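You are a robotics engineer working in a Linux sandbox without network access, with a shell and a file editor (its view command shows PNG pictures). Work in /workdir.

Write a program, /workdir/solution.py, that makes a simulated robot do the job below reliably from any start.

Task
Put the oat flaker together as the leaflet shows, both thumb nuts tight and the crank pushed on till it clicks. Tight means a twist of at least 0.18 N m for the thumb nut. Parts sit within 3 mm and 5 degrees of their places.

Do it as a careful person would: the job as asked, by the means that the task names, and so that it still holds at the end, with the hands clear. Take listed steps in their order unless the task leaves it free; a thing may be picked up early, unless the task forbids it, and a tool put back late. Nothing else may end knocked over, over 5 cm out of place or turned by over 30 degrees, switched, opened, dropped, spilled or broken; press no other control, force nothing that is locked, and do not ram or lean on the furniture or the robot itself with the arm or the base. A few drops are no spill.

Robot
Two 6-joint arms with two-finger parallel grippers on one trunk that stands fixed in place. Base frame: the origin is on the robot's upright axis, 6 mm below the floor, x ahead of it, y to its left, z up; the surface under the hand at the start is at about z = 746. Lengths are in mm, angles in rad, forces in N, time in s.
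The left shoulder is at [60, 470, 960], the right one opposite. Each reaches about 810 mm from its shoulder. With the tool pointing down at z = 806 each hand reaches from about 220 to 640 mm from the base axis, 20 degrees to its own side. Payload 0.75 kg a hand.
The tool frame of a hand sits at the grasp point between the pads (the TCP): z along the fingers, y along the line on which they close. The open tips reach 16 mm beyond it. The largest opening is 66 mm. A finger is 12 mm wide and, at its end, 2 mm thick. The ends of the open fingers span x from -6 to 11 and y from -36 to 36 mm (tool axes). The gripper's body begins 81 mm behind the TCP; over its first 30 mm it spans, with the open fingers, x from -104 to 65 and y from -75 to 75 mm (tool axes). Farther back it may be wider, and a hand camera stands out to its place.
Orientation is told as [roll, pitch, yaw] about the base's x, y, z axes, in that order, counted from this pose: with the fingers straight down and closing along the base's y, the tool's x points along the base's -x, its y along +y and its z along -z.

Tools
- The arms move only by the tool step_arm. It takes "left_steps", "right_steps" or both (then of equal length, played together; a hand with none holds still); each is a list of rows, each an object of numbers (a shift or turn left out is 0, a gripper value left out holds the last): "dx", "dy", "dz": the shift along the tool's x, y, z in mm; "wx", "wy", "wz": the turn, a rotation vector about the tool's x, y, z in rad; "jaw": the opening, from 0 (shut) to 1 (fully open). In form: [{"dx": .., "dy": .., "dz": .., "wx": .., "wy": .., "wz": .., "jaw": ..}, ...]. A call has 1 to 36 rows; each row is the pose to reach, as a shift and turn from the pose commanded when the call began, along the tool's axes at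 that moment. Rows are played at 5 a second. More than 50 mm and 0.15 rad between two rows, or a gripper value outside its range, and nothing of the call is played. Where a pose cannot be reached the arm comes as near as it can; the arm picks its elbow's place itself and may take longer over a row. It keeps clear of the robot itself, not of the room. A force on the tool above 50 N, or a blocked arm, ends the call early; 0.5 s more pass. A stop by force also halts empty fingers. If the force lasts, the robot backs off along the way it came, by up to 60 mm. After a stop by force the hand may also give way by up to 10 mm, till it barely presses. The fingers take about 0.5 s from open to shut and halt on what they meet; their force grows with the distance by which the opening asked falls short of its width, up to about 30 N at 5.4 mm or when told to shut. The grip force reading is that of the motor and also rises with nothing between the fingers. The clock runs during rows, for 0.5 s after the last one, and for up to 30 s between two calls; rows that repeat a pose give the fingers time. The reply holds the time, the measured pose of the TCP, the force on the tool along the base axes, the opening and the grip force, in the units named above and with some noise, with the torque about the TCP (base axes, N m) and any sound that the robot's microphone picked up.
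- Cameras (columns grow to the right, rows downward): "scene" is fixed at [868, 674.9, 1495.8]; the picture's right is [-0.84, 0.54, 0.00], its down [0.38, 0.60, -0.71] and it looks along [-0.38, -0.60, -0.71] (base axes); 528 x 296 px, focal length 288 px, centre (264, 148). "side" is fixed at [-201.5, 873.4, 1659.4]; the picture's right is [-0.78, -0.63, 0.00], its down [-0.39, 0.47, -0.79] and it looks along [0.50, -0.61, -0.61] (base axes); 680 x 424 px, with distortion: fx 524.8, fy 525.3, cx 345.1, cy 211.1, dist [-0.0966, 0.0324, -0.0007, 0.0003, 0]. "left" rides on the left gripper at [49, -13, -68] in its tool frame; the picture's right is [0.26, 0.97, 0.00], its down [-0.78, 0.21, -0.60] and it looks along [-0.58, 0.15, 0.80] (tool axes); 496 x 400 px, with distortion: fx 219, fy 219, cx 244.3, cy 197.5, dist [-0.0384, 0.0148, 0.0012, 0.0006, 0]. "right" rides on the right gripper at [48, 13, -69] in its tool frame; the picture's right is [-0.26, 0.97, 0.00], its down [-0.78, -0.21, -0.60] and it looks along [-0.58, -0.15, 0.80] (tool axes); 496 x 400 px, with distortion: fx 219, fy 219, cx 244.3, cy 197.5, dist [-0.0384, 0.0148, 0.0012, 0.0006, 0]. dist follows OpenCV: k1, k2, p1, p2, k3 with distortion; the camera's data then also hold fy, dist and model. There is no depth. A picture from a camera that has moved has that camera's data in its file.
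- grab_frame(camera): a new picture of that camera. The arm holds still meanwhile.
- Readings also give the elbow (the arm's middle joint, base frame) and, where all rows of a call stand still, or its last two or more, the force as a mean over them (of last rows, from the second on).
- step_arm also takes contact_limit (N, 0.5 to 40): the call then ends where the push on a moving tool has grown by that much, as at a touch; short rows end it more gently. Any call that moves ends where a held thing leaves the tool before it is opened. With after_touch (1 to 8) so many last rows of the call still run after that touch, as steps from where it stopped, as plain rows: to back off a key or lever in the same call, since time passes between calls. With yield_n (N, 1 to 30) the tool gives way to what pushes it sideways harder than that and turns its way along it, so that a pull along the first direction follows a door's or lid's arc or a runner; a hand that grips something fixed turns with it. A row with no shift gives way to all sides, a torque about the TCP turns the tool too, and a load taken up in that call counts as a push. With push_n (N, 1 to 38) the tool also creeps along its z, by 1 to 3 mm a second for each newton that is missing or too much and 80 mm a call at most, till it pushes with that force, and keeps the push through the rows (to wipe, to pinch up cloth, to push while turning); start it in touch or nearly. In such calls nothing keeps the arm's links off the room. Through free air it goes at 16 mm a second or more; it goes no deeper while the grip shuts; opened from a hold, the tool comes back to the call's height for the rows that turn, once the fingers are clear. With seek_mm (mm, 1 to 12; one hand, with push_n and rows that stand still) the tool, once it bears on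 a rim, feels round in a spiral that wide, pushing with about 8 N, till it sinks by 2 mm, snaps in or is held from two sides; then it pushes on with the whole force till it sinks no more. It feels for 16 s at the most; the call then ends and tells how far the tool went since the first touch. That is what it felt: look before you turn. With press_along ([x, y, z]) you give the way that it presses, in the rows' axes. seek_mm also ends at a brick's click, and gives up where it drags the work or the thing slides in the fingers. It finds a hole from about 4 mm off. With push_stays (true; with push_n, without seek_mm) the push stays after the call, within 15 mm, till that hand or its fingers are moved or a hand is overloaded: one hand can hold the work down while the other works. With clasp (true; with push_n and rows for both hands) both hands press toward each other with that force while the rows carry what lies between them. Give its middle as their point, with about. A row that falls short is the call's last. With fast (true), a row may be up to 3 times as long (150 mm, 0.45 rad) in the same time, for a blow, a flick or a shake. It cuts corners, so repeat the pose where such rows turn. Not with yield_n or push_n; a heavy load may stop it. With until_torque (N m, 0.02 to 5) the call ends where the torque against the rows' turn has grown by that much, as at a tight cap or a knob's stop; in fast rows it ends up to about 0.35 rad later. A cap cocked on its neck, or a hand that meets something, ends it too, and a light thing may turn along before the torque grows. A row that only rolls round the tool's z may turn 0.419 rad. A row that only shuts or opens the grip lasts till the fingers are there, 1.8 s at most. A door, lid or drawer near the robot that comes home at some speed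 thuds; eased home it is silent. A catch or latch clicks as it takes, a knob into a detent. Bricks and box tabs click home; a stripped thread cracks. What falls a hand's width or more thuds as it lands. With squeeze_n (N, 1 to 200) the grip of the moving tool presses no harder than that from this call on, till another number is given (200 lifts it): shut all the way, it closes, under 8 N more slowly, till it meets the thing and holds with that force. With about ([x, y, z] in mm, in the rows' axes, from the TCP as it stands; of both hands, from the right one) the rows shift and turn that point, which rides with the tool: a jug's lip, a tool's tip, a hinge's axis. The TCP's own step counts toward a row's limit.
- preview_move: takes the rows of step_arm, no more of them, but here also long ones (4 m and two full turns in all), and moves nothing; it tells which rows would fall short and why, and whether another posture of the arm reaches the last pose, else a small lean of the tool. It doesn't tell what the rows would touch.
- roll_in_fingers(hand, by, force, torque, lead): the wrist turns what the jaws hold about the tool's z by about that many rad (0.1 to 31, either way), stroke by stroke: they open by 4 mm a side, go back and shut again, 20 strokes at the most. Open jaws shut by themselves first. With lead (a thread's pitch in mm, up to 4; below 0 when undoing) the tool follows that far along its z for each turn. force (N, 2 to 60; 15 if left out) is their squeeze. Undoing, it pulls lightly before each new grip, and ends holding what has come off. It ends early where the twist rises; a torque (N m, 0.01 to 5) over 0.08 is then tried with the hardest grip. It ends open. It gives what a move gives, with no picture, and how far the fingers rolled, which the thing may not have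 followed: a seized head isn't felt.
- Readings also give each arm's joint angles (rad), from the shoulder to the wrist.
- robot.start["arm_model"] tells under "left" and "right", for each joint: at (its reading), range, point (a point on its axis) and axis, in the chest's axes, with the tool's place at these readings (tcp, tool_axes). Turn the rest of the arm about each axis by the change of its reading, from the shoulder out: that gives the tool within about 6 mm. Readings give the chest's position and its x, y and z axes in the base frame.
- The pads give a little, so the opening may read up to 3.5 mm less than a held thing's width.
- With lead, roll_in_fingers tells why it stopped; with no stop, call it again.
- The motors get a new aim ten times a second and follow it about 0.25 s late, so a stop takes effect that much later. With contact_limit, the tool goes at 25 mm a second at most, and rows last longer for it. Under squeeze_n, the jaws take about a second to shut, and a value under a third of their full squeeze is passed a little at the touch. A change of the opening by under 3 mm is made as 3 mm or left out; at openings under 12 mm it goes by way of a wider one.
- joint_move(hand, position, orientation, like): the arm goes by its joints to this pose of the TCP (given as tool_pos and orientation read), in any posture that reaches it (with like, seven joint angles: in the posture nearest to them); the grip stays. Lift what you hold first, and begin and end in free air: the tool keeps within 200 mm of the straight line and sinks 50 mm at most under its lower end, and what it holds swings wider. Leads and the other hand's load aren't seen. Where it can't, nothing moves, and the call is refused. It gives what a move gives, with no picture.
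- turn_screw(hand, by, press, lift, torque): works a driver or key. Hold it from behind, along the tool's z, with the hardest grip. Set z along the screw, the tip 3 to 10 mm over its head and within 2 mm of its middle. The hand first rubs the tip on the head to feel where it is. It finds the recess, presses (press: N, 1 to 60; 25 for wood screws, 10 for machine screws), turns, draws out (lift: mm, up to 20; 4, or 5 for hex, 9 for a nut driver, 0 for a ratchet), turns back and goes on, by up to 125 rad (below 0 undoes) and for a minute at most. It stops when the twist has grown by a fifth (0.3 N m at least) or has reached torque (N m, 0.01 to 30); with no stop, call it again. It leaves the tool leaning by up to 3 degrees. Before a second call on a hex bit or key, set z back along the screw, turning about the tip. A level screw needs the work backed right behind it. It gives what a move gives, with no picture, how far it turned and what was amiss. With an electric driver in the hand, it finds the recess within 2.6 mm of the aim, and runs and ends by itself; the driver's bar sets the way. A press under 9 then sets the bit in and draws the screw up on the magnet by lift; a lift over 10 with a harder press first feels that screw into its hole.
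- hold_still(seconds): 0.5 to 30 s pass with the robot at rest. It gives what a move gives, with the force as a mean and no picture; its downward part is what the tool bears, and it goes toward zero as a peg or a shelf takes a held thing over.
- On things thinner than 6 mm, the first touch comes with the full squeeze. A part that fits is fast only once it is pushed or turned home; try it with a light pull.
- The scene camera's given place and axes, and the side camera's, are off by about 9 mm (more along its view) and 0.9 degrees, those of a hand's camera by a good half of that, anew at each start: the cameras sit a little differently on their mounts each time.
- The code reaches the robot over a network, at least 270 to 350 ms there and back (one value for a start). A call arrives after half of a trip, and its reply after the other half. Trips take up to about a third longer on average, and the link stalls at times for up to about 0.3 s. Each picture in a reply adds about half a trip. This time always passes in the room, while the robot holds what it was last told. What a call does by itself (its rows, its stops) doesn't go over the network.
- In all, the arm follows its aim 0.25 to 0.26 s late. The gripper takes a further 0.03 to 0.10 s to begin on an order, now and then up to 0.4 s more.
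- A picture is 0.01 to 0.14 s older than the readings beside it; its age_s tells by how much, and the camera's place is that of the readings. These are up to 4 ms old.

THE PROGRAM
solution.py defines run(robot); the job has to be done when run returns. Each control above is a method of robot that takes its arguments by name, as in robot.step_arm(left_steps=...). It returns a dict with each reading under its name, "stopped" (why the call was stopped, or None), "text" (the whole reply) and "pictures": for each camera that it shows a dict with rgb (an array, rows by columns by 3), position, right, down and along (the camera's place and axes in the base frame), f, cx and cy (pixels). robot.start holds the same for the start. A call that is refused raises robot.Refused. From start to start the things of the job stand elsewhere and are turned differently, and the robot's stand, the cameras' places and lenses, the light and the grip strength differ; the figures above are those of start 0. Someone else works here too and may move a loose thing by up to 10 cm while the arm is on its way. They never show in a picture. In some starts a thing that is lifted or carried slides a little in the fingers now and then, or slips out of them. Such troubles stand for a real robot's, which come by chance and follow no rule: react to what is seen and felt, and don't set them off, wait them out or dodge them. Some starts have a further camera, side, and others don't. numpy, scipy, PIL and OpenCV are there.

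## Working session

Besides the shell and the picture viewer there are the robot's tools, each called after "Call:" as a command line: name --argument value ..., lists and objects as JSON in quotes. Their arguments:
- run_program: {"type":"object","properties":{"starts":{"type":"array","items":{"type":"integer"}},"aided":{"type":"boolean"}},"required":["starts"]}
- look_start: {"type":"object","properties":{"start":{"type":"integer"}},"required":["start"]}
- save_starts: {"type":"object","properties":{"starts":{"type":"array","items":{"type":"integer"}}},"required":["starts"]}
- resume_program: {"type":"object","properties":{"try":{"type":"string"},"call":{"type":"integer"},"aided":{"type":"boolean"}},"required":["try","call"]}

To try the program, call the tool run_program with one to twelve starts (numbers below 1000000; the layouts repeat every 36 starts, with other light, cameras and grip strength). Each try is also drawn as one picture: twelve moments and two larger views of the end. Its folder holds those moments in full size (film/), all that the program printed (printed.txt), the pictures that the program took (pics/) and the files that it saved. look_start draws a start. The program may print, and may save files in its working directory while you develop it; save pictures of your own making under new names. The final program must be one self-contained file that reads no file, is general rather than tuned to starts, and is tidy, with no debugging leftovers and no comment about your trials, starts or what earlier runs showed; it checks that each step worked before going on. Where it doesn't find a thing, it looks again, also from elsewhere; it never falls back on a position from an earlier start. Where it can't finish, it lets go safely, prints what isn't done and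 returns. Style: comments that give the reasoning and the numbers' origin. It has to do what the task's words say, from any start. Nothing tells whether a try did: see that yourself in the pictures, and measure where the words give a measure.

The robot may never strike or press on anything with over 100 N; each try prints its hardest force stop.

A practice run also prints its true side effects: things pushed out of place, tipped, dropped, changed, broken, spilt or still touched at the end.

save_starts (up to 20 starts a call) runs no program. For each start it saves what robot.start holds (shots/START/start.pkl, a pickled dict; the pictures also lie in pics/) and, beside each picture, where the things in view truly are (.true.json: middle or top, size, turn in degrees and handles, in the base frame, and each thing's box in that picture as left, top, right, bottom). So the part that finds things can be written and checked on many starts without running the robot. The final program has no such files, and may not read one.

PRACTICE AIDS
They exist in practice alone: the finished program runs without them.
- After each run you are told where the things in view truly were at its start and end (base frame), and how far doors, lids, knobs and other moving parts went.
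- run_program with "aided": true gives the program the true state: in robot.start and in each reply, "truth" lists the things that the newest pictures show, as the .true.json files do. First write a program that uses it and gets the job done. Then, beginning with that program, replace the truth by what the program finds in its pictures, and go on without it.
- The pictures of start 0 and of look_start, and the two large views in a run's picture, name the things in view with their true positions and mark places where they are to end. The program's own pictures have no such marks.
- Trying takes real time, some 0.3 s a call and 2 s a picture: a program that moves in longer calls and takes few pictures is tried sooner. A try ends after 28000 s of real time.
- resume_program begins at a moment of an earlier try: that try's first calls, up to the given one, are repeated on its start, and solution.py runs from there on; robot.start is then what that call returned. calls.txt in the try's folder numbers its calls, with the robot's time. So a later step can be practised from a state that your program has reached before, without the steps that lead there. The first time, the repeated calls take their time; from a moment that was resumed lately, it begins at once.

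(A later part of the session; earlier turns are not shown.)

```bash
cd /workdir; ls; wc -l src/*.py; cat dev/mk.sh; cat src/m_fit.py
```

```text
__pycache__
dev
pics
runs
shots
solution.py
src
start0
   107 src/a_head.py
   152 src/b_shape.py
   232 src/c_picture.py
    75 src/d_links.py
   189 src/e_parts.py
   182 src/f_belief.py
   171 src/g_search.py
   121 src/h_room.py
   301 src/i_arm.py
   350 src/j_scout.py
   218 src/k_plan.py
    70 src/l_steps.py
   295 src/m_fit.py
   121 src/n_nut.py
    88 src/o_crank.py
   132 src/z_run.py
  2804 total
#!/bin/bash
# usage: mk.sh [extra.py ...]  -> solution.py with dev hooks
cd /workdir; cat src/*.py dev/hooks.py "$@" > solution.py; python -m py_compile solution.py
# ---------------------------------------------------------------- handling the parts

class Guide:
    """The straight way of a held part into its seat.  Heights count from the seat, along that way.

    The arm is soft, so a part that bears on something just stays behind its aim, at about 0.7 N a mm.
    """

    def __init__(self, fitter, arm, step, seat):
        self.fitter, self.scout, self.arm, self.step, self.body = fitter, fitter.scout, arm, step, arm.load
        self.seat = shifted(inv(self.scout.base.T) @ seat, -step.drop * step.way)
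        self.rims = [rim * arm.belief.size for rim in step.rims]
        self.aside = 0 * X  # how far the way was felt to lie from where it was seen

    def tool(self, height, aside=0 * X, turn=0.0):
        offset = np.r_[height * self.step.way + self.aside + aside, turn * self.step.way]
        return self.scout.base.T @ nudge(self.seat, offset) @ inv(self.body.T)

    @property
    def place(self):
        return gap(inv(self.scout.base.T) @ self.arm.belief.where(self.body), self.seat)[:3]

    @property
    def reached(self):
        return self.place @ self.step.way

    @property
    def stiff(self):
        """The direction across the way in which the arm is stiffest: toward its shoulder, or up."""
        way, out = self.step.way, (self.arm.tool[:3, 3] - SHOULDER[self.arm.hand]) @ self.scout.base.T[:3, :3]
        return unit(np.cross(way, np.cross(Z, out)))

    def push(self, height):
        self.arm.belief.jolt(self.scout.flaker, (.7, .7, .1, .001, .001, .007))
        self.arm.slide(self.tool(height), 2 if abs(self.reached - height) < 15 else 4, free=False, rest=1)

    def stir(self, reach, force):
        """Rubs the part lightly over what it bears on, till it sinks.

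        The arm is too soft round its waist to drag a part that way against friction.  So the part
        is shaken the stiff way, and while it slides it also drifts across, to one side and the other.
        """
        arm, way, stall, stiff, base = self.arm, self.step.way, self.reached, self.stiff, self.scout.base.T[:3, :3]
        for rows in np.arange(1, 81).reshape(-1, 8):
            drifts = np.interp(rows, (0, 16, 48, 80), (0, .45, -.9, .9))[:, None] * np.cross(way, stiff)
            path = arm.path_through([
                self.tool(stall, reach * (drift + math.sin(i * math.pi / 4) * stiff), .006 * reach * math.sin(i / 2))
                for i, drift in zip(rows, drifts)])
            if path is None:
                return
            arm.send([aim + arm.lead(-force * base @ way) for aim in arm.aims_for(path)[0]])
            LOG('   at', self.place)
            if self.reached < stall - 1.5:
                self.aside = self.place - self.reached * way
                return

    def lift(self, height):
        """Goes straight back from where the part is."""
        self.aside = self.place - self.reached * self.step.way
        self.push(height)
        self.aside = 0 * X

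    def feel(self, rim):
        """The height of the rod's top, found by setting a nut down on it halfway between its hole and its edge."""
        self.aside = 5 * self.stiff
        self.arm.approach(self.tool(rim + 6), 1.5, across=self.step.way)
        self.push(rim - 4.5)
        felt = self.reached
        self.lift(max(rim, felt) + 7)
        LOG('FELT', '%.1f' % (felt - rim))
        return np.clip(felt, rim - 3.5, rim + 5)

    def enter(self, seen, *observers):
        """Gets the part past a rim, whose height is seen to about 3 mm.

        For a nut's short way in that is too rough, and its head would sink nearly as far beside the rod.
        """
        depth, nut = min(10, seen - self.step.drop + 2), self.step.kind == "nut"
        for reach in (4, -4, 5.5, -5.5):
            self.aside = 0 * X
            self.arm.approach(self.tool(seen + 7), 3)
            self.fitter.check_load(self.arm, *observers)
            self.scout.confirm()
            rim = self.feel(seen) if nut else seen
            self.arm.approach(self.tool(max(rim, seen) + 4), 1, across=self.step.way)
            self.push(rim - 5)
            stall = self.reached
            if stall > rim - 3:
                self.stir(reach, 2.5)
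            second = rim - self.reached  #DEV
            self.push(rim - depth)
            LOG('ENTRY', self.step.name, (4, -4, 5.5, -5.5).index(reach), 'depth %.1f/%.1f/%.1f of %.1f aside %.1f' % (rim - stall, second, rim - self.reached, depth, np.linalg.norm(np.cross(self.place, self.step.way))))
            if self.reached < np.clip(stall, rim, rim + 4) - .45 * depth:
                # a round part may have turned in the fingers and gone past its guide
                if nut or self.step.kind == "brush":
                    self.fitter.check_load(self.arm, *observers)
                    LOG('ONROD', self.place)
                if np.linalg.norm(np.cross(self.place, self.step.way)) < (4.5 if nut else 8):
                    return
            self.lift(seen + 9)
        raise Trouble(f"the {self.step.name} doesn't find its way in")

    def lower(self, height):
        """Goes down the guide in stages; a part that cocks and jams on the way is eased and shaken."""
        for reach in (2, -2.5, 3, 0):
            stages = np.linspace(self.reached, height, 2 + int(abs(self.reached - height) / 25))
            for stage in stages[1:]:
                if self.reached > stage + 1:
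                    self.push(stage)
                if self.reached > stage + 4:
                    break
            else:
                return
            LOG('JAM', self.step.name, self.reached, stage)
            self.push(self.reached + 1)
            self.fitter.check_load(self.arm)
            self.aside = 0 * X
            if reach and self.reached > height + 4:
                self.push(self.reached - 5)
                self.stir(reach, 3.5)
        # from a little way up it may still settle by its own weight
        if self.reached > height + 25:
            raise Trouble(f"the {self.step.name} jams on its way down")


class Fitter:
    """Takes parts up, sets them down and fits them."""

    # how a part may have gone astray in the fingers: along the pads, round them, or any way
    SLIPS = (8, .5, 8, .01, .04, .01), (4, 2, 4, .08, .25, .08), (10, 6, 10, .25, .35, .25)

    def __init__(self, scout):
        self.scout, self.belief, self.room, self.arms = scout, scout.belief, scout.room, scout.arms
        self.taken_from = self.taken_with = None  # the part's pose and the tool's at the last grip

    def opening_for(self, tool, body, width, least, most):
        """The opening that is halfway between a part and what stands beside it, on the way to or from `tool`."""
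        way, spares = np.array([withdrawn(tool, back) for back in (0, 10, 25)]), np.arange(least, 2 * most + 3, 3)
        gaps = np.array([self.room.beside(way, width + spare, self.room.things([body]), 1).min() for spare in spares])
        return min(66, width + max(least, spares[np.argmin(np.r_[gaps[1:] > gaps[0] - .7, 0])] / 2))

    def take(self, leg):
        arm, body, scout = self.arms[leg.hand], leg.body, self.scout
        wanted, views = inv(body.T) @ leg.tool, []
        self.arms[OTHER[leg.hand]].park()
        arm.opening = self.opening_for(leg.tool, body, leg.span, 7, 30)
        arm.travel(withdrawn(leg.tool, 55))
        self.belief.loosen(body, (2.5, 2.5, 1.5, .01, .01, .03))
        for back in (22, 0):
            pic = scout.glance(arm)
            scout.review(arm, pic)
            scout.confirm()
            views.append(View(self.belief, arm.hand, pic))
            arm.approach(withdrawn(body.T @ wanted, back), 2 + back / 10)
        arm.grip(0)
        width = arm.width + .45  # as the pads give
        if scout.reconsider(body, views, body.T @ leg.grip, width):
            raise Trouble(f"the {body.kind} lies on another face than it seemed")
        if not -4 < width - leg.width < 6.5:
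            self.belief.loosen(body, (4, 4, 2, .05, .05, .1))
            raise Trouble(f"the fingers closed to {arm.width:.0f} mm on the {body.kind}")
        # the fingers square the part up to themselves, but leave it as it was within their plane
        offset = gap(inv(body.T @ wanted) @ arm.tool, np.eye(4)) * [1, 0, 1, 0, 1, 0]
        self.taken_from, self.taken_with, arm.hold = body.T, arm.tool, arm.width
        body.T, body.hand = inv(leg.grip @ nudge(np.eye(4), offset)), arm.hand
        self.belief.open(body, (1, .8, 1, .03, .03 + self.belief.doubt(body)[3:5].max(), .04))
        arm.slide(shifted(arm.tool, leg.lift), 7, free=False)
        self.check_load(arm)
        return arm

    def check_load(self, arm, *observers):
        """Measures how the part sits in the fingers, in which it may have slid."""
        body = arm.load
        self.belief.loosen(body, (1, .2, 1, .01, .03, .01))
        seen = [self.scout.refresh(arm, self.scout.glance(arm), body, *self.SLIPS)]
        seen += [self.scout.refresh(viewer, self.scout.glance(viewer), body, *self.SLIPS * (not seen[0]))
                 for viewer in observers]
        if any(seen):
            return
        LOG('UNSEEN', body.kind, seen)
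        if arm.width < .3 * arm.hold:
            arm.lose()
        if False in seen and body.kind != "brush":
            raise Trouble(f"the {body.kind} doesn't sit in the fingers as it should")

    def let_go(self, arm):
        body = arm.load
        opening = self.opening_for(arm.tool, body, arm.width + 2, 4, 14)
        self.belief.release(body, (1, 1, 2, .03, .03, .03))
        arm.grip(opening)
        arm.withdraw()

    def set_down(self, arm, spot=None):
        """Stands the part that is held on the spot or, if the grip doesn't allow that, on any free one."""
        body, planner = arm.load, Planner(self.scout, arm.load)
        T = planner.best_pose([] if spot is None else [planner.stop_at(spot, spare=4)])
        for any_face in (False, True):
            T = planner.best_pose(planner.spots(any_face)) if T is None else T
        T = self.taken_with @ body.T if T is None else T
        self.arms[OTHER[arm.hand]].park()
        arm.travel(shifted(T, 35 * Z) @ inv(body.T))
        with contextlib.suppress(Trouble):
            self.check_load(arm)
        if arm.load:
            arm.approach(shifted(T, 5 * Z) @ inv(body.T), 2)
            arm.slide(shifted(T, -2 * Z) @ inv(body.T), 3, free=False)
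            self.let_go(arm)
            flat = levelled(body.kind, body.T)
            flat[2, 3] += carry(T, body.shape.hull)[:, 2].min() - carry(flat, body.shape.hull)[:, 2].min()
            fall = np.linalg.norm(gap(flat, body.T)[3:])
            body.T = flat
            self.belief.open(body, (3 + 8 * fall, 3 + 8 * fall, 2, .02, .02, .05 + .3 * fall))
            self.scout.review(arm, self.scout.glance(arm))

    def put_by(self, arm):
        """The last resort for a part that is held: straight down onto whatever is there."""
        for _ in range(4):
            arm.slide(shifted(arm.tool, -max(0, arm.gaps([arm.joints], 100)[0]) * Z), 6, free=False)
        self.let_go(arm)

    def offer(self, guide):
        """Brings the part before its guide."""
        self.arms[OTHER[guide.arm.hand]].park()
        guide.arm.travel(guide.tool(guide.rims[0] + 12))
        guide.step.body = guide.body

    def insert(self, guide):
        """Lines the part up with both cameras, and takes it down to its seat."""
        step, other = guide.step, self.arms[OTHER[guide.arm.hand]]
        if step.threads(self.scout, self.belief.where(guide.body)):
            step.body = guide.body
        else:
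            self.offer(guide)
            self.scout.watch(other, guide.body)
            guide.enter(guide.rims[0], other)
            other.park()
        for rim in guide.rims[1:]:
            guide.lower(rim + 7)
            guide.enter(rim)
        guide.lower(step.drop)
        LOG('SEAT', step.name, 'height %.1f' % guide.reached)

    def verify(self, arm, step, height=0.0):
        """Checks that the part which was let go has come down to that height, from three sides if need be."""
        scout, body, astray, votes = self.scout, step.body, [], []
        left_at, seats = body.T, step.poses(scout, height)
        seats = sorted(seats, key=lambda T: np.linalg.norm(gap(T, left_at)[3:]))[:24 if step.kind == "crank" else 1]
        for viewer in (arm, self.arms[OTHER[arm.hand]], arm):
            if votes:
                self.arms[OTHER[viewer.hand]].park()
                scout.watch(viewer, body)
            pic = scout.glance(viewer)
            scout.confirm()
            for T in seats + [left_at]:
                self.belief.rest_on(body, T, scout.base, (2, 2, 4, .04, .15 if step.kind == "crank" else .04, .07))
                votes.append(scout.refresh(viewer, pic, body))
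                above, aside, angle = step.miss(scout, body.T)
                if votes[-1] or len(seats) < 2: LOG('VERIFY', step.name, votes[-1], 'up %.1f aside %.1f angle %.1f' % (above - height, aside, angle / DEG))  #DEV
                # a part that has missed its guide rests on a rim, at least 4 mm up or 5 degrees askew
                if votes[-1] and above < height + 3.2 and aside < 5 and angle < 4.5 * DEG:
                    return self.settle(body, seats[0] if T is left_at else T)
                astray += [body.T] * bool(votes[-1])
        if not astray and False not in votes and step.miss(scout, left_at)[0] < step.drop + 4:
            return self.settle(body, seats[0])  # it was felt to go home, and no picture says otherwise
        step.body, body.fitted = None, False
        if astray:
            self.belief.rest_on(body, astray[-1], scout.base, (2, 2, 2, .04, .04, .04))
        else:
            scout.forget(body)
        raise Trouble(f"the {step.name} is not in its seat")

    def settle(self, body, T):
        self.belief.rest_on(body, T, self.scout.base, (.6, .6, 3, .01, .01, .01))
        body.fitted = True

    def clear(self, arm, step):
        """Gets a hand empty and away from the work, whatever has gone wrong."""
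        if arm.load:
            T = self.belief.where(arm.load)
            if step.threads(self.scout, T):
                # pulled up, it might jam and take the flaker along
                step.body = arm.load
                return self.let_go(arm)
            if step.near(self.scout, T):
                out = max(0, step.mouth + 12 - step.miss(self.scout, T)[0]) * self.scout.base.T[:3, :3] @ step.way
                arm.slide(shifted(arm.tool, out), 4, free=False)
            step.body = None
            # rollers and the brush are only safe in their holders
            return self.set_down(arm, self.taken_from if step.kind in ("long roller", "short roller", "brush") else None)
        if arm.opening < max(arm.width - 2, 1):
            arm.grip(arm.width + 10)
        if arm.gaps([arm.joints])[0] < 15:
            arm.withdraw()
```

```bash
cd /workdir; cat src/o_crank.py src/z_run.py src/l_steps.py
```

```text
# ---------------------------------------------------------------- the crank

class Press:
    """Pushes the crank on till it clicks; before that it would fall off if it were let go.

    That takes more than the loose base stands, so the shut left fingers hold against the shaft's other end.
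    """

    LEAD = 3.0  # N, by which the left hand pushes harder: the roller slides at 2 and the base at about 12

    def __init__(self, guide):
        self.guide, self.scout, self.stands = guide, guide.scout, {}
        self.left, self.right = (guide.fitter.arms[hand] for hand in ("left", "right"))

    @property
    def axis(self):
        return self.scout.base.T[:3, 1]

    @property
    def clicked(self):
        return any(sound in self.right.heard for sound in ("snap", "click"))

    def brace(self):
        """Sets the upper edge of the left fingertips against the shaft, which barely stands out of its block."""
        arm, scout, yaw = self.left, self.scout, yaw_of(self.scout.base.T)

        def tool(R, back):
            return pose(scout.on_base((-SEAT_X, ROD_Y + 9, AXLE_Z + 1.5)) + back * self.axis - R @ TIP_NEAR, R)

        axes = np.array([leaning(yaw - turn * DEG, tilt * DEG)
                         for turn in (105, 90, 75, 60, 45) for tilt in (45, 55, 65, 75, 85)])
        near, far = (np.array([tool(R, back) for R in axes]) for back in (5, 25))
        costs = np.maximum(strain(arm.hand, near), strain(arm.hand, far)) + 2 * axes[:, :, 2] @ self.axis
        costs[arm.room.clearance(arm.hand, near, 0, but=scout.of_kind("long roller"), cap=3) < 1.5] = np.inf
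        if costs.min() == np.inf:
            raise NoWay("the left hand can't reach the end of the long roller")
        R, arm.opening = axes[costs.argmin()], 0.0
        arm.travel(tool(R, 25))
        scout.glance(arm)
        scout.confirm()
        arm.approach(tool(R, 9), 1.5, across=self.axis)
        arm.slide(tool(R, -2), 2, free=False, rest=1)
        self.stands[arm] = pose(arm.tool[:3, 3] - self.axis, R)
        self.squeeze([1, 1])
        LOG('BRACE', arm.hand, gap(arm.tool, tool(R, 0))[:3], R[:, 2], costs.min())

    def squeeze(self, forces):
        """Presses along the shaft with one force for each row."""
        moves = {}
        for arm, T in self.stands.items():
            rest = arm.aims_for([joints_for(arm.hand, T)])[0][0]
            moves[arm] = [rest + arm.lead(self.axis * (force if arm is self.right else -force - self.LEAD)) for force in forces]
        list(moves)[-1].play(moves, fast=True)

    def pulse(self, force):
        """Pushes briefly, as an arm that stays far behind its aim for 0.6 s counts as blocked."""
        self.stands[self.right] = pose(self.right.tool[:3, 3] + 1.5 * self.axis, self.guide.tool(0)[:3, :3])
        with contextlib.suppress(Stopped):
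            self.squeeze([5, force, force, 4, 1])
        LOG('PRESS', force, self.clicked, self.guide.place, self.right.width, self.right.room.beside(self.right.tool[None], self.right.width, self.right.room.things(self.scout.of_kind("long roller")), 9))

    def run(self):
        guide, left = self.guide, self.left
        guide.fitter.offer(guide)
        self.brace()
        self.right.heard = ""
        guide.enter(guide.rims[0])
        guide.push(END_PLAY + 1)
        for force in range(8, 39, 3):
            if not self.clicked:
                self.pulse(force)
        left.slide(shifted(left.tool, 25 * self.axis), 6, free=False)
        left.park()
        self.scout.belief.jolt(self.scout.flaker, (2, 2, .1, .001, .001, .02))
        guide.fitter.check_load(self.right)
        if not self.clicked:
            guide.push(END_PLAY + 12)  # a light pull, in case the click wasn't heard
            LOG('PULL', guide.reached)
            if guide.reached > END_PLAY + 2:
                raise Trouble("the crank doesn't click")
        # the roller is left in the middle of its play
        side = np.sign(guide.reached)
        for beyond in np.arange(0, 12, 1.5):
            if side * guide.reached > .6:
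                guide.push(-side * beyond)
        LOG('SEAT', 'crank', 'height %.1f' % guide.reached)


# ---------------------------------------------------------------- the job

# Besides the troubles that are foreseen, a wild picture or reading may upset the arithmetic.
SETBACKS = Trouble, ArithmeticError, ValueError, IndexError, cv2.error


class Job:
    ATTEMPTS = 9  # for each step; a part may have to be set down and taken anew up to three times

    def __init__(self, robot):
        self.belief = Belief()
        self.room = Room(self.belief)
        self.arms = {}
        for hand in HANDS:
            self.arms[hand] = Arm(robot, self.belief, self.room, hand, self.arms)
        self.scout = Scout(self.belief, self.room, self.arms)
        self.fitter, self.steps, self.doubts = Fitter(self.scout), leaflet(), []
        self.arms["left"].note(robot.start)
        for hand, arm in self.arms.items():
            arm.aim = self.belief.q[hand].copy()

    def prepare(self):
        scout = self.scout
        for hand, arm in self.arms.items():
            arm.jump(joints_for(hand, PARKED[hand]))
        self.persist(scout.find_base)
        for hand in ("right", "left"):
            self.persist(scout.calibrate, self.arms[hand])
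            self.persist(scout.survey, hand, [kind for kind in KIT if KIT[kind][0] == hand])

    @staticmethod
    def persist(look, *arguments):
        for _ in range(2):
            with contextlib.suppress(*SETBACKS):
                return look(*arguments)
        return look(*arguments)

    def fetch(self, step):
        """Takes a part of the step's kind one leg on: to its seat, or to a spot from which it can be taken better."""
        scout, fitter = self.scout, self.fitter
        bodies = [body for body in scout.loose if body.kind == step.kind]
        bodies = [body for body in bodies if step.near(scout, body.T)] or bodies
        self.room.make_way([])
        legs = [Planner(scout, body).first_leg(step) for body in bodies]
        if not any(legs):
            self.room.make_way(bodies)
            legs = [Planner(scout, body, bold=True).first_leg(step) for body in bodies]
        if not any(legs):
            # they may have been seen wrongly
            for body in bodies:
                scout.forget(body)
            raise NoWay(f"no grip takes a {step.kind} to its place" if legs else f"no {step.kind} is to be seen")
        leg = min(filter(None, legs), key=lambda leg: leg.cost)
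        arm = fitter.take(leg)
        planner = Planner(scout, leg.body)
        seat = planner.best_pose([planner.seat(step)] * (leg.spot is None))
        if seat is None:
            fitter.set_down(arm, leg.spot)
            return arm
        guide = Guide(fitter, arm, step, seat)
        if step.kind == "crank":
            Press(guide).run()
        else:
            fitter.insert(guide)
        fitter.let_go(arm)
        return arm

    def attempt(self, step):
        scout, fitter = self.scout, self.fitter
        arm = min(self.arms.values(), key=lambda a: np.linalg.norm(gap(a.tool, scout.base.T)[:3]))
        if scout.strayed:
            self.arms[OTHER[arm.hand]].park()
            scout.find_flaker(arm)
        if scout.lost_at is not None or not step.body and not any(body.kind == step.kind for body in scout.loose):
            scout.find_again()
        if not step.body:
            arm = self.fetch(step)
        if step.body and step.kind == "nut":
            fitter.verify(arm, step, max(0, THREAD - step.turns))
            spanner = Spanner(fitter, step)
            tight, arm = spanner.run(), spanner.arm
            LOG('TWIST', tight, step.turns, spanner.arm.hand, spanner.tilt / DEG, len(spanner.axes))
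            self.doubts += [f"the {step.name} wasn't felt to get tight"] * (not tight)
        if step.body:
            fitter.verify(arm, step)
            step.done = True

    def recover(self, step):
        """Gets both hands empty and clear, the idle one first, and notes a part that has fallen."""
        for arm in sorted(self.arms.values(), key=lambda a: bool(a.load)):
            for _ in range(3):
                with contextlib.suppress(*SETBACKS):
                    self.fitter.clear(arm, step)
                    break
            # what fell over its guide may have dropped in, so that is looked for there first
            if arm.dropped and arm.dropped is not step.body:
                self.scout.forget(arm.dropped)
            arm.dropped = None
        step.turns *= bool(step.body)

    def work(self):
        """Each part goes on top of the last, so the work ends at a step that can't be done."""
        for step in self.steps:
            for _ in range(self.ATTEMPTS):
                try:
                    if not step.done and not any(arm.load for arm in self.arms.values()):
                        self.attempt(step)
                except SETBACKS:
                    LOG('TROUBLE', __import__('sys').exc_info()[1])
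                    self.recover(step)
            if not step.done:
                return

    def finish(self):
        for arm in self.arms.values():
            with contextlib.suppress(*SETBACKS):
                if arm.load:
                    self.fitter.put_by(arm)
            with contextlib.suppress(*SETBACKS):
                arm.park()
        undone = [step.name for step in self.steps if not step.done]
        print("Not fitted: " + ", ".join(undone) if undone else "The oat flaker is together", *self.doubts, sep="; ")


def run(robot):
    job = Job(robot)
    try:
        job.prepare()
        job.work()
    except SETBACKS as trouble:
        print(trouble)
    job.finish()
# ---------------------------------------------------------------- the leaflet

GROOVE, RECESS, BLOCK_Z = 6.5, 5.0, 80.0
AXLE_Z, CLAMP_Z = BLOCK_Z + SEAT_FLOOR + SHAFT, BLOCK_Z + BLOCK_HIGH
PLATE_Z = CLAMP_Z + CLAMP_HIGH
NUT_Z = PLATE_Z + PLATE_HIGH
HOPPER_Z = NUT_Z - 15
THREAD = 6.1  # how far above its seat a nut's thread takes; the pitch is 1 mm
END_PLAY = 2.8  # how far a roller can slide either way between the blocks


class Step:
    """A part's seat on the base.  It comes in against `way`, and has to pass `rims` that far before the seat.

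    `drop` is how far before the seat the hand's way may end, where the fingers have no room to go on.
    """

    def __init__(self, kind, seat, *rims, drop=0.0, way=Z):
        self.kind, self.seat, self.drop, self.way = kind, np.array(seat, float), drop, way
        self.mouth, self.rims = rims[0], rims
        self.name = kind if KIT[kind][1] == 1 else ("left " if seat[1] > 0 else "right ") + kind
        self.body = None  # the part, once it has come to its guide
        self.done, self.turns = False, 0.0

    def place(self, scout):
        return scout.base.T @ pose(self.seat * scout.belief.size)

    def poses(self, scout, height=0.0):
        """The poses in which the part is that far from its seat; the crank may point any way."""
        T = self.place(scout) @ pose(height * self.way)
        return turned(T, *((Y, 0) if self.kind == "crank" else SYMMETRY[self.kind]))

    def ends(self, scout):
        """The poses in which the part may be let go, and its straight way out from there."""
        return self.poses(scout, self.drop), scout.base.T[:3, :3] @ self.way * (self.mouth * scout.belief.size + 12)

    def miss(self, scout, T):
        """How far a pose is from the seat: along the way, across it, and by what angle."""
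        local, (axis, steps) = inv(self.place(scout)) @ T, SYMMETRY[self.kind]
        if steps == 2:
            angle = min(np.linalg.norm(gap(T, seat)[3:]) for seat in self.poses(scout))
        else:
            axis = Y if self.kind == "crank" else axis
            angle = math.acos(np.clip(axis @ local[:3, :3] @ axis, -1, 1))
        return local[:3, 3] @ self.way, np.linalg.norm(np.cross(local[:3, 3], self.way)), angle

    def near(self, scout, T):
        """Whether a part at T is in its guide, or lies over it."""
        height, aside, _ = self.miss(scout, T)
        return aside < 30 and -8 < height < self.mouth + 25

    def threads(self, scout, T):
        """Whether a part at T is on the rod, so that it can't fall off."""
        height, aside, _ = self.miss(scout, T)
        return self.seat[2] + self.mouth > ROD_TOP - 1 > self.seat[2] and height < self.mouth * scout.belief.size - 4 and aside < 5


def leaflet():
    def pair(kind, z, *rims, drop=0.0):
        return [Step(kind, (0, y, z), ROD_TOP - z, *rims, drop=drop) for y in (ROD_Y, -ROD_Y)]

    # The two rollers are one step; with the rear one in first, the hand can lean away from it.
    # First a roller's ends have to pass between the blocks, then its shafts into their slots.
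    rollers = [Step(kind, (x, 0, AXLE_Z), 22, 10.5, drop=2) for kind, x in (("short roller", SEAT_X), ("long roller", -SEAT_X))]
    return ([Step("cup", (0, 0, -RECESS), RECESS)] + pair("side", -GROOVE, GROOVE) + pair("block", BLOCK_Z) + rollers
            + pair("clamp", CLAMP_Z, drop=3) + [Step("plate", (0, 0, PLATE_Z), ROD_TOP - PLATE_Z)]
            + pair("nut", NUT_Z, drop=THREAD) + [Step("hopper", (0, 0, HOPPER_Z), 15), Step("lid", (0, 0, HOPPER_Z + 79), 7)]
            + [Step("crank", (-SEAT_X, -76, AXLE_Z), 15.4 + END_PLAY, drop=-END_PLAY - .7, way=-Y), Step("brush", SOCKET, 21.7)])
```

```bash
cd /workdir; cat src/a_head.py src/h_room.py src/k_plan.py
```

```text
"""Puts the oat flaker together.  Lengths are in mm, angles in rad."""
import collections
import contextlib
import itertools
import math

import cv2
import numpy as np
from scipy.spatial import ConvexHull
from scipy.spatial.transform import Rotation

cv2.setNumThreads(1)
X, Y, Z = np.eye(3)
DEG = math.pi / 180
HANDS = ("left", "right")
OTHER = {"left": "right", "right": "left"}
SIDE = {"left": 1, "right": -1}


# ---------------------------------------------------------------- poses

def unit(v):
    return v / (np.linalg.norm(v, axis=-1, keepdims=True) + 1e-12)


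def skew(v):
    return np.array([[0, -v[2], v[1]], [v[2], 0, -v[0]], [-v[1], v[0], 0]])


def rot(w):
    """Rotation matrix of a rotation vector."""
    return cv2.Rodrigues(np.asarray(w, float))[0]


def rotvec(R):
    return Rotation.from_matrix(R).as_rotvec()


def wrap(a, period=2 * math.pi):
    return (a + period / 2) % period - period / 2


def pose(p=(0, 0, 0), R=None):
    T = np.eye(4)
    T[:3, 3] = p
    if R is not None:
        T[:3, :3] = R
    return T


def inv(T):
    return np.linalg.inv(T)


def carry(T, points):
    """Points taken along by a pose; with many poses, one row of points for each."""
    return np.asarray(points, float) @ T[..., :3, :3].swapaxes(-1, -2) + (T[:3, 3] if T.ndim == 2 else T[:, None, :3, 3])


def nudge(T, d):
    """T shifted by d[:3] and turned by d[3:6] about its own origin, both along the outer axes."""
    return pose(T[:3, 3] + d[:3], rot(d[3:6]) @ T[:3, :3])


def gap(A, B):
    """The nudge that takes B to A."""
    return np.r_[A[:3, 3] - B[:3, 3], rotvec(A[:3, :3] @ B[:3, :3].T)]


def lever(r):
    """How a nudge of one point shows at a point r farther on the same rigid thing."""
    A = np.eye(6)
    A[:3, 3:] = -skew(r)
    return A


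def both(R):
    """Turns both halves of a nudge."""
    return np.kron(np.eye(2), R)


def shifted(T, v):
    return pose(T[:3, 3] + v, T[:3, :3])


def yaw_of(T):
    return math.atan2(T[1, 0] - T[0, 1], T[0, 0] + T[1, 1])


def level(p, yaw=0.0):
    return pose(p, rot(yaw * Z))


def between(A, B, t):
    return nudge(A, t * gap(B, A))


class Trouble(Exception):
    """A step has not worked; the message says what was seen or felt."""


class Stopped(Trouble):
    """The robot has ended a move early."""


class NoWay(Trouble):
    """A move was not begun, as there is no room or reach for it."""
# ---------------------------------------------------------------- keeping clear

# Seen from the flaker's base, which stands square to the table: the table top, the wall some
# 590 mm to the right, and the leaflet, whose foot is 150 to 200 mm behind and which leans back.
LEAFLET = 158
FURNITURE = (Shape().box((-900, 900), (-900, 1200), (-200, -BASE_HIGH))
             .box((-900, 900), (-900, -555), (-200, 900))
             .solid([(x, y, z) for y in (-305, 280) for x, z in ((LEAFLET, -24), (265, 270), (500, 270), (500, -24))])
             .done(500))
PARKED = {hand: pose((340, 376 * SIDE[hand], 1070), FINGERS_DOWN) for hand in HANDS}
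LIMB = 38.0  # the radius of forearm and elbow
HAND_POINTS = np.r_[PALM.bones[::5], [(0, sign * y, z) for sign in (1, -1) for y, z in ((36, 16), (49, -16), (60, -40))]]


def apart(a, poses, size, b, T, other_size, cap):
    """How far shape a, in each of the poses, stays from shape b at T; at most `cap`."""
    result = np.full(len(poses), float(cap))
    near = (np.linalg.norm(carry(poses, a.middle[None] * size)[:, 0] - carry(T, b.middle * other_size), axis=1)
            < a.radius * size + b.radius * other_size + cap)
    if near.any():
        within = inv(T) @ poses[near]
        result[near] = b.nearest(carry(within, a.bones * size) / other_size, cap)
        if b not in (FURNITURE, DECK):
            result[near] = np.minimum(result[near], a.nearest(carry(inv(within), b.bones * other_size) / size, cap))
    return result


def forearm(hand, tools):
    """Points from the wrist to the elbow, for each tool pose."""
    q = joints_for(hand, tools)
    out = UPPER_ARM[0] * np.cos(q[:, 1]) + UPPER_ARM[2] * np.sin(q[:, 1])
    up = UPPER_ARM[2] * np.cos(q[:, 1]) - UPPER_ARM[0] * np.sin(q[:, 1])
    elbow = SHOULDER[hand] + np.c_[out * np.cos(q[:, 0]), out * np.sin(q[:, 0]), up]
    wrist = tools[:, :3, 3] - HAND * tools[:, :3, 2]
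    return wrist[:, None] + np.linspace(0, 1, 9)[:, None] * (elbow - wrist)[:, None]


def strain(hand, tools, slack=False):
    """How awkward each tool pose is for that arm: 0 is easy, and infinity out of the question."""
    q = joints_for(hand, tools)
    room = np.minimum(q - LOWEST, HIGHEST - q)
    # At 0.2 rad the elbow is straight and at 0 the wrist is; near there small moves take large turns.
    # An upper arm that leans back puts the elbow out toward the wall.
    least = np.stack([q[..., 2] - .46, q[..., 4] - .17, room[..., 3:].min(-1) - .1, q[..., 1] + .4,
                      2 * room[..., 1] - .13], -1)
    cost = (np.clip(1 - least / [.45, .35, .3, .3, .3], 0, None) ** 2 * [2, 1.5, 1, 1, 1]).sum(-1) + .1 * q[..., 3] ** 2
    return np.where((least > -.06 * slack).all(-1), cost, np.inf)


class Room:
    """Tells how much room a hand and its load have."""

    def __init__(self, belief):
        self.belief = belief
        self.frame = None  # where the base stood at first
        self.behind = 0.0  # how much further back than the least the leaflet is taken to stand
        self.unseen = 170.0  # while parts are sought, all up to this height over the table counts as taken
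        self.barred = []  # the hands and tool poses to which no way was found
        self.shyness = 5.0  # how far the robot keeps the hand, as it reads it, from its own deck

    @property
    def table(self):
        return self.frame[2, 3] - BASE_HIGH * self.belief.size

    @staticmethod
    def hand_shapes(opening):
        """Each with its pose in the tool frame and a margin: the palm's shape is known less well."""
        return [(FINGER, finger_pose(sign, opening), 0) for sign in (1, -1)] + [(PALM, np.eye(4), 4)]

    def things(self, but=()):
        """Each thing that stands in the room, as shape, pose and size."""
        found = [(b.shape, b.T, self.belief.size) for b in self.belief.bodies if b not in but and not b.hand]
        if self.frame is not None:
            found.append((FURNITURE, self.frame @ pose((self.behind, 0, BASE_HIGH * (1 - self.belief.size))), 1))
        return found + [(DECK, np.eye(4), 1)]

    def make_way(self, bodies):
        """Where these parts lie, the leaflet can't be."""
        backs = [carry(inv(self.frame) @ body.T, body.shape.hull)[:, 0].max() for body in bodies]
        self.behind = max([0] + [back + 25 - LEAFLET for back in backs])

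    def beside(self, tools, opening, things, cap):
        """The least gap between the gripper and these things, for each tool pose."""
        return np.min([np.full(len(tools), float(cap))] + [
            apart(shape, tools @ T, 1, *thing, cap + margin) - margin
            for shape, T, margin in self.hand_shapes(opening) for thing in things], 0)

    def leeway(self, hand, tools, opening):
        """Above 0 for each true tool pose that the robot, going by its readings, will take to be clear of itself."""
        deck, result, q = self.things()[-1:], np.full(len(tools), 99.0), joints_for(hand, tools)
        near = (self.beside(tools, opening, deck, 60) < 60) & np.isfinite(q).all(1)
        if near.any():
            read = np.array([tool_at(hand, true - self.belief.error(hand, true)) for true in q[near]])
            result[near] = 3 * (self.beside(read, opening, deck, 60) - self.shyness)
        return result

    def clearance(self, hand, tools, opening, load=None, but=(), cap=20, alone=False):
        """The least gap about the whole arm and its load, for each tool pose; alone: with the other arm parked."""
        belief, tools, things = self.belief, np.reshape(tools, (-1, 4, 4)), self.things(but)
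        there = PARKED[OTHER[hand]] if alone else belief.tool(OTHER[hand])
        # the other hand's place is less sure than that of the things, and it sways
        neighbours = [(shape, there @ T, 1) for shape, T, _ in self.hand_shapes(belief.jaws[OTHER[hand]])]
        gaps = [self.beside(tools, opening, things, cap), self.beside(tools, opening, neighbours, cap + 12) - 12]
        if load:
            gaps += [apart(load.shape, tools @ load.T, belief.size, *thing, cap) for thing in things + neighbours]
        own, others = forearm(hand, tools), forearm(OTHER[hand], there[None])[0]
        hands = carry(tools, HAND_POINTS)
        for a, b, thick in ((own, others, 2 * LIMB), (hands, others, LIMB), (own, carry(there, HAND_POINTS), LIMB)):
            gaps.append(np.linalg.norm(a[:, :, None] - b, axis=-1).min((1, 2)) - thick - 25)
        gaps += [shape.nearest(carry(inv(T), own) / size, LIMB + cap) - LIMB for shape, T, size in things]
        gaps.append(self.leeway(hand, tools, opening))
        if self.unseen and self.frame is not None:
            gaps.append(hands[..., 2].min(1) - self.table - self.unseen)
        return np.nan_to_num(np.min(gaps, 0), nan=-99)

    def free(self, shape, T, but=(), cap=20):
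        """The gap about a part at T, lifted a little off what it stands on."""
        return min(apart(shape, shifted(T, 3 * Z)[None], self.belief.size, *thing, cap)[0]
                   for thing in self.things(but) if thing[0] is not FURNITURE)


# ---------------------------------------------------------------- choosing a grip

LIFT = 45  # clears the pegs and holders on the trays
# Where a part may be pinched: the point between the pads, the line on which they close, the
# width there, and what it costs beside the best place.  The dearest are for parts that have fallen over.
PINCHES = {
    "side": [((0, 0, 76), Y, 18, 0), ((46, 0, 105), Y, 18, 6), ((46, 0, 50), Y, 18, 6), ((46, 0, 100), X, 18.2, 6)],
    "nut": [((0, 0, 12), X, 25, 0), ((0, 0, 15), X, 25, 2)],
    "block": [((0, 0, 11), Y, 18, 0), ((0, 0, 15), Y, 18, 1), ((29, 0, 14), Y, 18, 5), ((0, 0, 4.5), Y, 18, 5),
              ((0, 4.5, 9.8), Z, BLOCK_HIGH, 5)],
    "clamp": [((0, 0, 10), Y, 18, 0), ((0, 0, 13), Y, 18, 1.5), ((24, 0, 11), Y, 18, 4), ((0, 4.5, 8), Z, CLAMP_HIGH, 5)],
    "plate": [((0, y, 8.5), X, 53.8, y / 70) for y in (0, 30, 55)] + [((21.9, 0, 8.5), X, 10.8, 2.5)],
    "cup": [((0, 0, 44), X, 55, 0), ((26, 0, 44), X, 3, .8)], "brush": [((0, 0, 66), X, 15, 0)],
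    "long roller": [((0, -1, 0), X, 34, 0)], "short roller": [((0, 0, 0), X, 34, 0)],
    "hopper": [((46.6, 0, 76), X, 3, 0)], "lid": [((0, 0, 31), X, 24, 0)],
    # a little aslant and shallow, one finger passes over the crank's arm, so that the hand can lean well outward
    "crank": [((-a / 9, y, 0), rot(a * DEG * Y) @ Z, 21.6, 0) for a in (12, -12) for y in (-6, -7.5)]
    + [((0, -5.5, 0), Z, 21.6, 0), ((0, -36, -72), Z, 21.6, 3)],
}
# Parts that the hand can't turn from face to face are let go aslant and tip the rest of the way:
# by so many degrees, some less than would balance them on their edge.
TIPS = {"block": 36, "clamp": 38, "nut": 22}


def grips_for(kind, size):
    """All ways of holding a kind of part: the tool's pose in the part's frame, the width and the cost."""
    found, part = [], (SHAPES[kind], np.eye(4), size)
    for point, axis, width, cost in PINCHES[kind]:
        first = Y if axis[2] else -Z
        # the wall of a hollow can only be reached from above its rim
        wall = width < 12
        leans = np.arange(-45, 46, 7.5) if wall else np.arange(-180, 180, 7.5)
        for lean, sign in itertools.product(leans * DEG, (1, -1)):
            z = rot(lean * axis) @ first
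            R = np.c_[np.cross(sign * axis, z), sign * axis, z]
            G = pose(np.multiply(point, size) - R @ PAD, R)
            shapes = Room.hand_shapes(width * size + 6)[2 * wall:]
            if all(apart(shape, (G @ T)[None], 1, *part, 5)[0] > margin + .5 for shape, T, margin in shapes):
                # seen end on, the brush is only a ragged tuft
                end_on = kind == "brush" and abs(unit(carry(G, (48, 0, -70)) - carry(G, PAD))[2]) > .94
                found.append((G, width * size, cost + 2.5 * end_on))
    return found


def withdrawn(tools, distance):
    """Tool poses drawn back and up, in the plane between the fingers."""
    y, z = tools[..., :3, 1], tools[..., :3, 2]
    back = tools.copy()
    back[..., :3, 3] += distance * unit(Z - y[..., 2:] * y - z)
    return back


class Stop:
    """A place where a part is taken up or set down, with the cost of each grip there for each hand.

    `poses` are the part's equivalent poses, `lift` is its straight way out and `spare` how much
    wider than the part the fingers open.  Closing fingers turn a loose part square to themselves,
    so the hand may come askew by one of the `twists`.  Room is checked only for grips that a plan
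    would use.  `then` is the stop at which a part that was let go here comes to rest.
    """

    def __init__(self, planner, poses, lift, spare, twists=(0 * Z,)):
        self.planner, self.poses, self.lift, self.spare, self.then = planner, poses, lift, spare, self
        square = poses[None] @ planner.grips[:, None] @ pose(PAD)
        self.tools = np.tile(square, (1, len(twists), 1, 1))
        self.tools[..., :3, :3] = np.concatenate([rot(twist) @ square[..., :3, :3] for twist in twists], 1)
        self.tools = self.tools @ pose(-PAD)
        skews = np.repeat(np.linalg.norm(twists, axis=1), len(poses))
        self.spans = planner.widths[:, None] + 16 * skews
        down = -self.tools[..., 2, 2]
        fit = down > .25
        self.costs = np.full((2,) + down.shape, np.inf)
        self.checked = np.zeros(self.costs.shape, bool)
        for cost, hand in zip(self.costs, HANDS):
            # upright is steadiest
            cost[fit] = strain(hand, self.way(self.tools[fit]), planner.slack).max(0) + 1.5 * (1 - down[fit])
            cost += planner.tolls[:, None] / 2 + skews / (8 * DEG)
        for hand, T in planner.room.barred:
            near = np.linalg.norm(self.tools[..., :3, 3] - T[:3, 3], axis=-1) < np.linalg.norm(lift) + 30
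            self.costs[HANDS.index(hand)] += 4 * near * (self.tools[..., :3, 2] @ T[:3, 2] > math.cos(12 * DEG))
        # fingers that close across a tray's rim may lift the tray
        tips = [self.tools[..., :3, 3] + 16 * self.tools[..., :3, 2]
                + sign * (self.spans[..., None] / 2 + 15) * self.tools[..., :3, 1] for sign in (1, -1)]
        floors = np.array([planner.scout.floor_under(tip[fit]) for tip in tips])
        self.costs[:, fit] += 3 * (np.ptp(floors, axis=0) > 1) * (tips[0][fit][:, 2] < planner.room.table + 18)

    def way(self, tools):
        lifts = [np.pad(t * self.lift[:, None], ((0, 1), (3, 0))) for t in (0, .5, 1)]
        return np.array([tools + lift for lift in lifts] + [withdrawn(tools, 25), withdrawn(tools, 55)])

    def check(self, side, grip):
        """Adds the cost of tight room to that grip's best poses; says if there was any left to check."""
        costs, checked, planner = self.costs[side, grip], self.checked[side, grip], self.planner
        if checked[costs.argmin()] or costs.min() == np.inf:
            return False
        some = [i for i in np.argsort(costs) if np.isfinite(costs[i]) and not checked[i]][:6]
        tools = self.way(self.tools[grip, some]).reshape(-1, 4, 4)
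        opening = min(66, self.spans[grip, some].max() + self.spare)
        any_gap = planner.room.clearance(HANDS[side], tools, opening, but=[planner.body], cap=3, alone=True)
        loose_gap = planner.room.beside(tools, opening, planner.neighbours, 12)
        any_gap, loose_gap = (g.reshape(-1, len(some)).min(0) for g in (any_gap, loose_gap))
        tight = .25 * (3 - any_gap) ** 1.5 + 2.5 * (1 - loose_gap / 12) ** 2
        costs[some] += np.where(any_gap > -.5 - 2 * planner.slack, tight, np.inf)
        checked[some] = True
        return True


class Planner:
    """Finds the hand and grip that take a part to its seat, if need be by way of spots on the table.

    For a part that is held there is only the grip it has.  Then, and if `bold`, the limits are taken less strictly.
    """

    REGRIP = 3.0  # the cost of setting a part down and taking it anew

    def __init__(self, scout, body, bold=False):
        self.scout, self.room, self.body, self.size = scout, scout.room, body, scout.belief.size
        self.slack = bold or bool(body.hand)
        grips = [(inv(body.T), scout.belief.jaws[body.hand], 0)] if body.hand else grips_for(body.kind, self.size)
        self.grips, self.widths, self.tolls = (np.array(column) for column in zip(*grips))
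        self.neighbours = [(b.shape, b.T, self.size) for b in scout.loose if b is not body]

    def stop_at(self, T, twists=(0 * Z,), lift=LIFT * Z, spare=10):
        return Stop(self, turned(T, *SYMMETRY[self.body.kind]), lift, spare, twists)

    def twists(self):
        """A light bar turns readily on the table.  If need be any part is turned, or tipped toward a shoulder."""
        skews = (0, 8, -8, 16, -16, 24, -24) if self.slack or self.body.kind in ("block", "clamp") else (0,)
        tips = [a * unit(np.cross(self.body.T[:3, 3] - SHOULDER[hand], Z)) for hand in HANDS for a in (10, 20)]
        return [(a * Z + tip) * DEG for a in skews[:1 + 6 * SYMMETRY[self.body.kind][1]] for tip in [0] + tips * self.slack]

    def seat(self, step):
        stop = Stop(self, *step.ends(self.scout), 4)
        if step.kind == "crank":
            # the right hand pushes it by its hub, leaning away from the plate, and the left holds against that
            unfit = (self.grips[:, 2, 3] < -40) | (self.grips[:, 1, 2] < .3)
            stop.costs[HANDS.index("left")] = stop.costs[:, unfit] = np.inf
        return stop

    def spots(self, any_face):
        """Free places on the table before the base, where both arms reach, and on the trays."""
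        body, scout, found = self.body, self.scout, []
        points = carry(self.room.frame, [(-140, y, 0) for y in (0, 50, -50, 100, -100)]
                       + [(x, y, 0) for x in (-120, -40, 40) for y in (240, -240)])
        points[:, 2] = scout.floor_under(points)
        for point, (rest, yaws) in itertools.product(points, square_rests(body.kind, self.size)[:None if any_face else 1]):
            for yaw in np.arange(0, yaws[-1] + .01, 30 * DEG):
                T = level(point, yaw) @ rest
                if self.room.free(body.shape, T, [body] + scout.trays) > 12 and self.room.free(body.shape, T, [body]) > 1:
                    found.append(self.stop_at(T))
                    if any_face and body.kind in TIPS:
                        found += [self.aslant(found[-1], sign * TIPS[body.kind] * DEG) for sign in (1, -1)]
        return found

    def aslant(self, spot, angle):
        """The stop from which the part tips onto that spot."""
        T, hull = spot.poses[0], self.body.shape.hull * self.size
        U = tipped(T, carry(T, self.body.shape.middle), angle * T[:3, 0])
        stop = self.stop_at(shifted(U, (carry(T, hull)[:, 2].min() - carry(U, hull)[:, 2].min() + 2) * Z), spare=4)
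        stop.then = spot
        stop.costs += 2
        return stop

    @classmethod
    def cheapest(cls, start, spots, goal):
        """The cost and the legs (from, to, hand's number, grip) of the best way, as far as costs are known."""
        holding, ways = start.costs.min(2), []
        putting, taking = (np.array([stop.costs.min(2) for stop in stops]) for stops in (spots, [s.then for s in spots]))
        came, best = [], (np.inf, [])
        for _ in range(4 if spots else 1):
            total = holding + goal.costs.min(2)
            if total.min() < best[0]:
                grip, to, legs = np.unravel_index(total.argmin(), total.shape), goal, []
                for taken_at, put_with in zip(came[::-1], ways[::-1]):
                    legs.insert(0, (spots[taken_at[grip]].then, to, *grip))
                    to, grip = spots[taken_at[grip]], np.unravel_index(put_with[taken_at[grip]], total.shape)
                best = total.min(), [(start, to, *grip)] + legs
            if spots:
                put = (holding + putting).reshape(len(spots), -1)
                taken = taking + put.min(1)[:, None, None] + cls.REGRIP
                ways.append(put.argmin(1))
                came.append(taken.argmin(0))
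                holding = taken.min(0)
        return best

    def first_leg(self, step):
        """The first move on the cheapest way of a part that lies in the room."""
        goal, spots = self.seat(step), []
        lift = goal.lift if step.near(self.scout, self.body.T) else LIFT * Z
        start = self.stop_at(self.body.T, self.twists(), 7 * Z if step.threads(self.scout, self.body.T) else lift)
        while True:
            cost, legs = self.cheapest(start, spots, goal)
            if any(stop.check(side, grip) for *ends, side, grip in legs for stop in ends):
                continue
            if cost > self.REGRIP + .5 and not spots and (spots := self.spots(not upright(self.body.kind, self.body.T))):
                continue
            if not legs:
                return None
            _, to, side, grip = legs[0]
            best = grip, start.costs[side, grip].argmin()
            return Leg(cost, self.body, HANDS[side], start.tools[best], self.grips[grip], self.widths[grip],
                       start.spans[best], start.lift, None if to is goal else to.poses[0])

    def best_pose(self, stops):
        """The easiest pose at any of these stops for the part that is held; None if there is none."""
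        side = HANDS.index(self.body.hand)
        while stops:
            stop = min(stops, key=lambda s: s.costs[side, 0].min())
            if not stop.check(side, 0):
                costs = stop.costs[side, 0]
                return stop.poses[costs.argmin()] if costs.min() < np.inf else None
        return None


# `tool` is where the hand takes the part, `span` how wide that is to the open fingers, `grip`
# how it then holds it, and `spot` None if it goes to its seat.
Leg = collections.namedtuple("Leg", "cost body hand tool grip width span lift spot")
```

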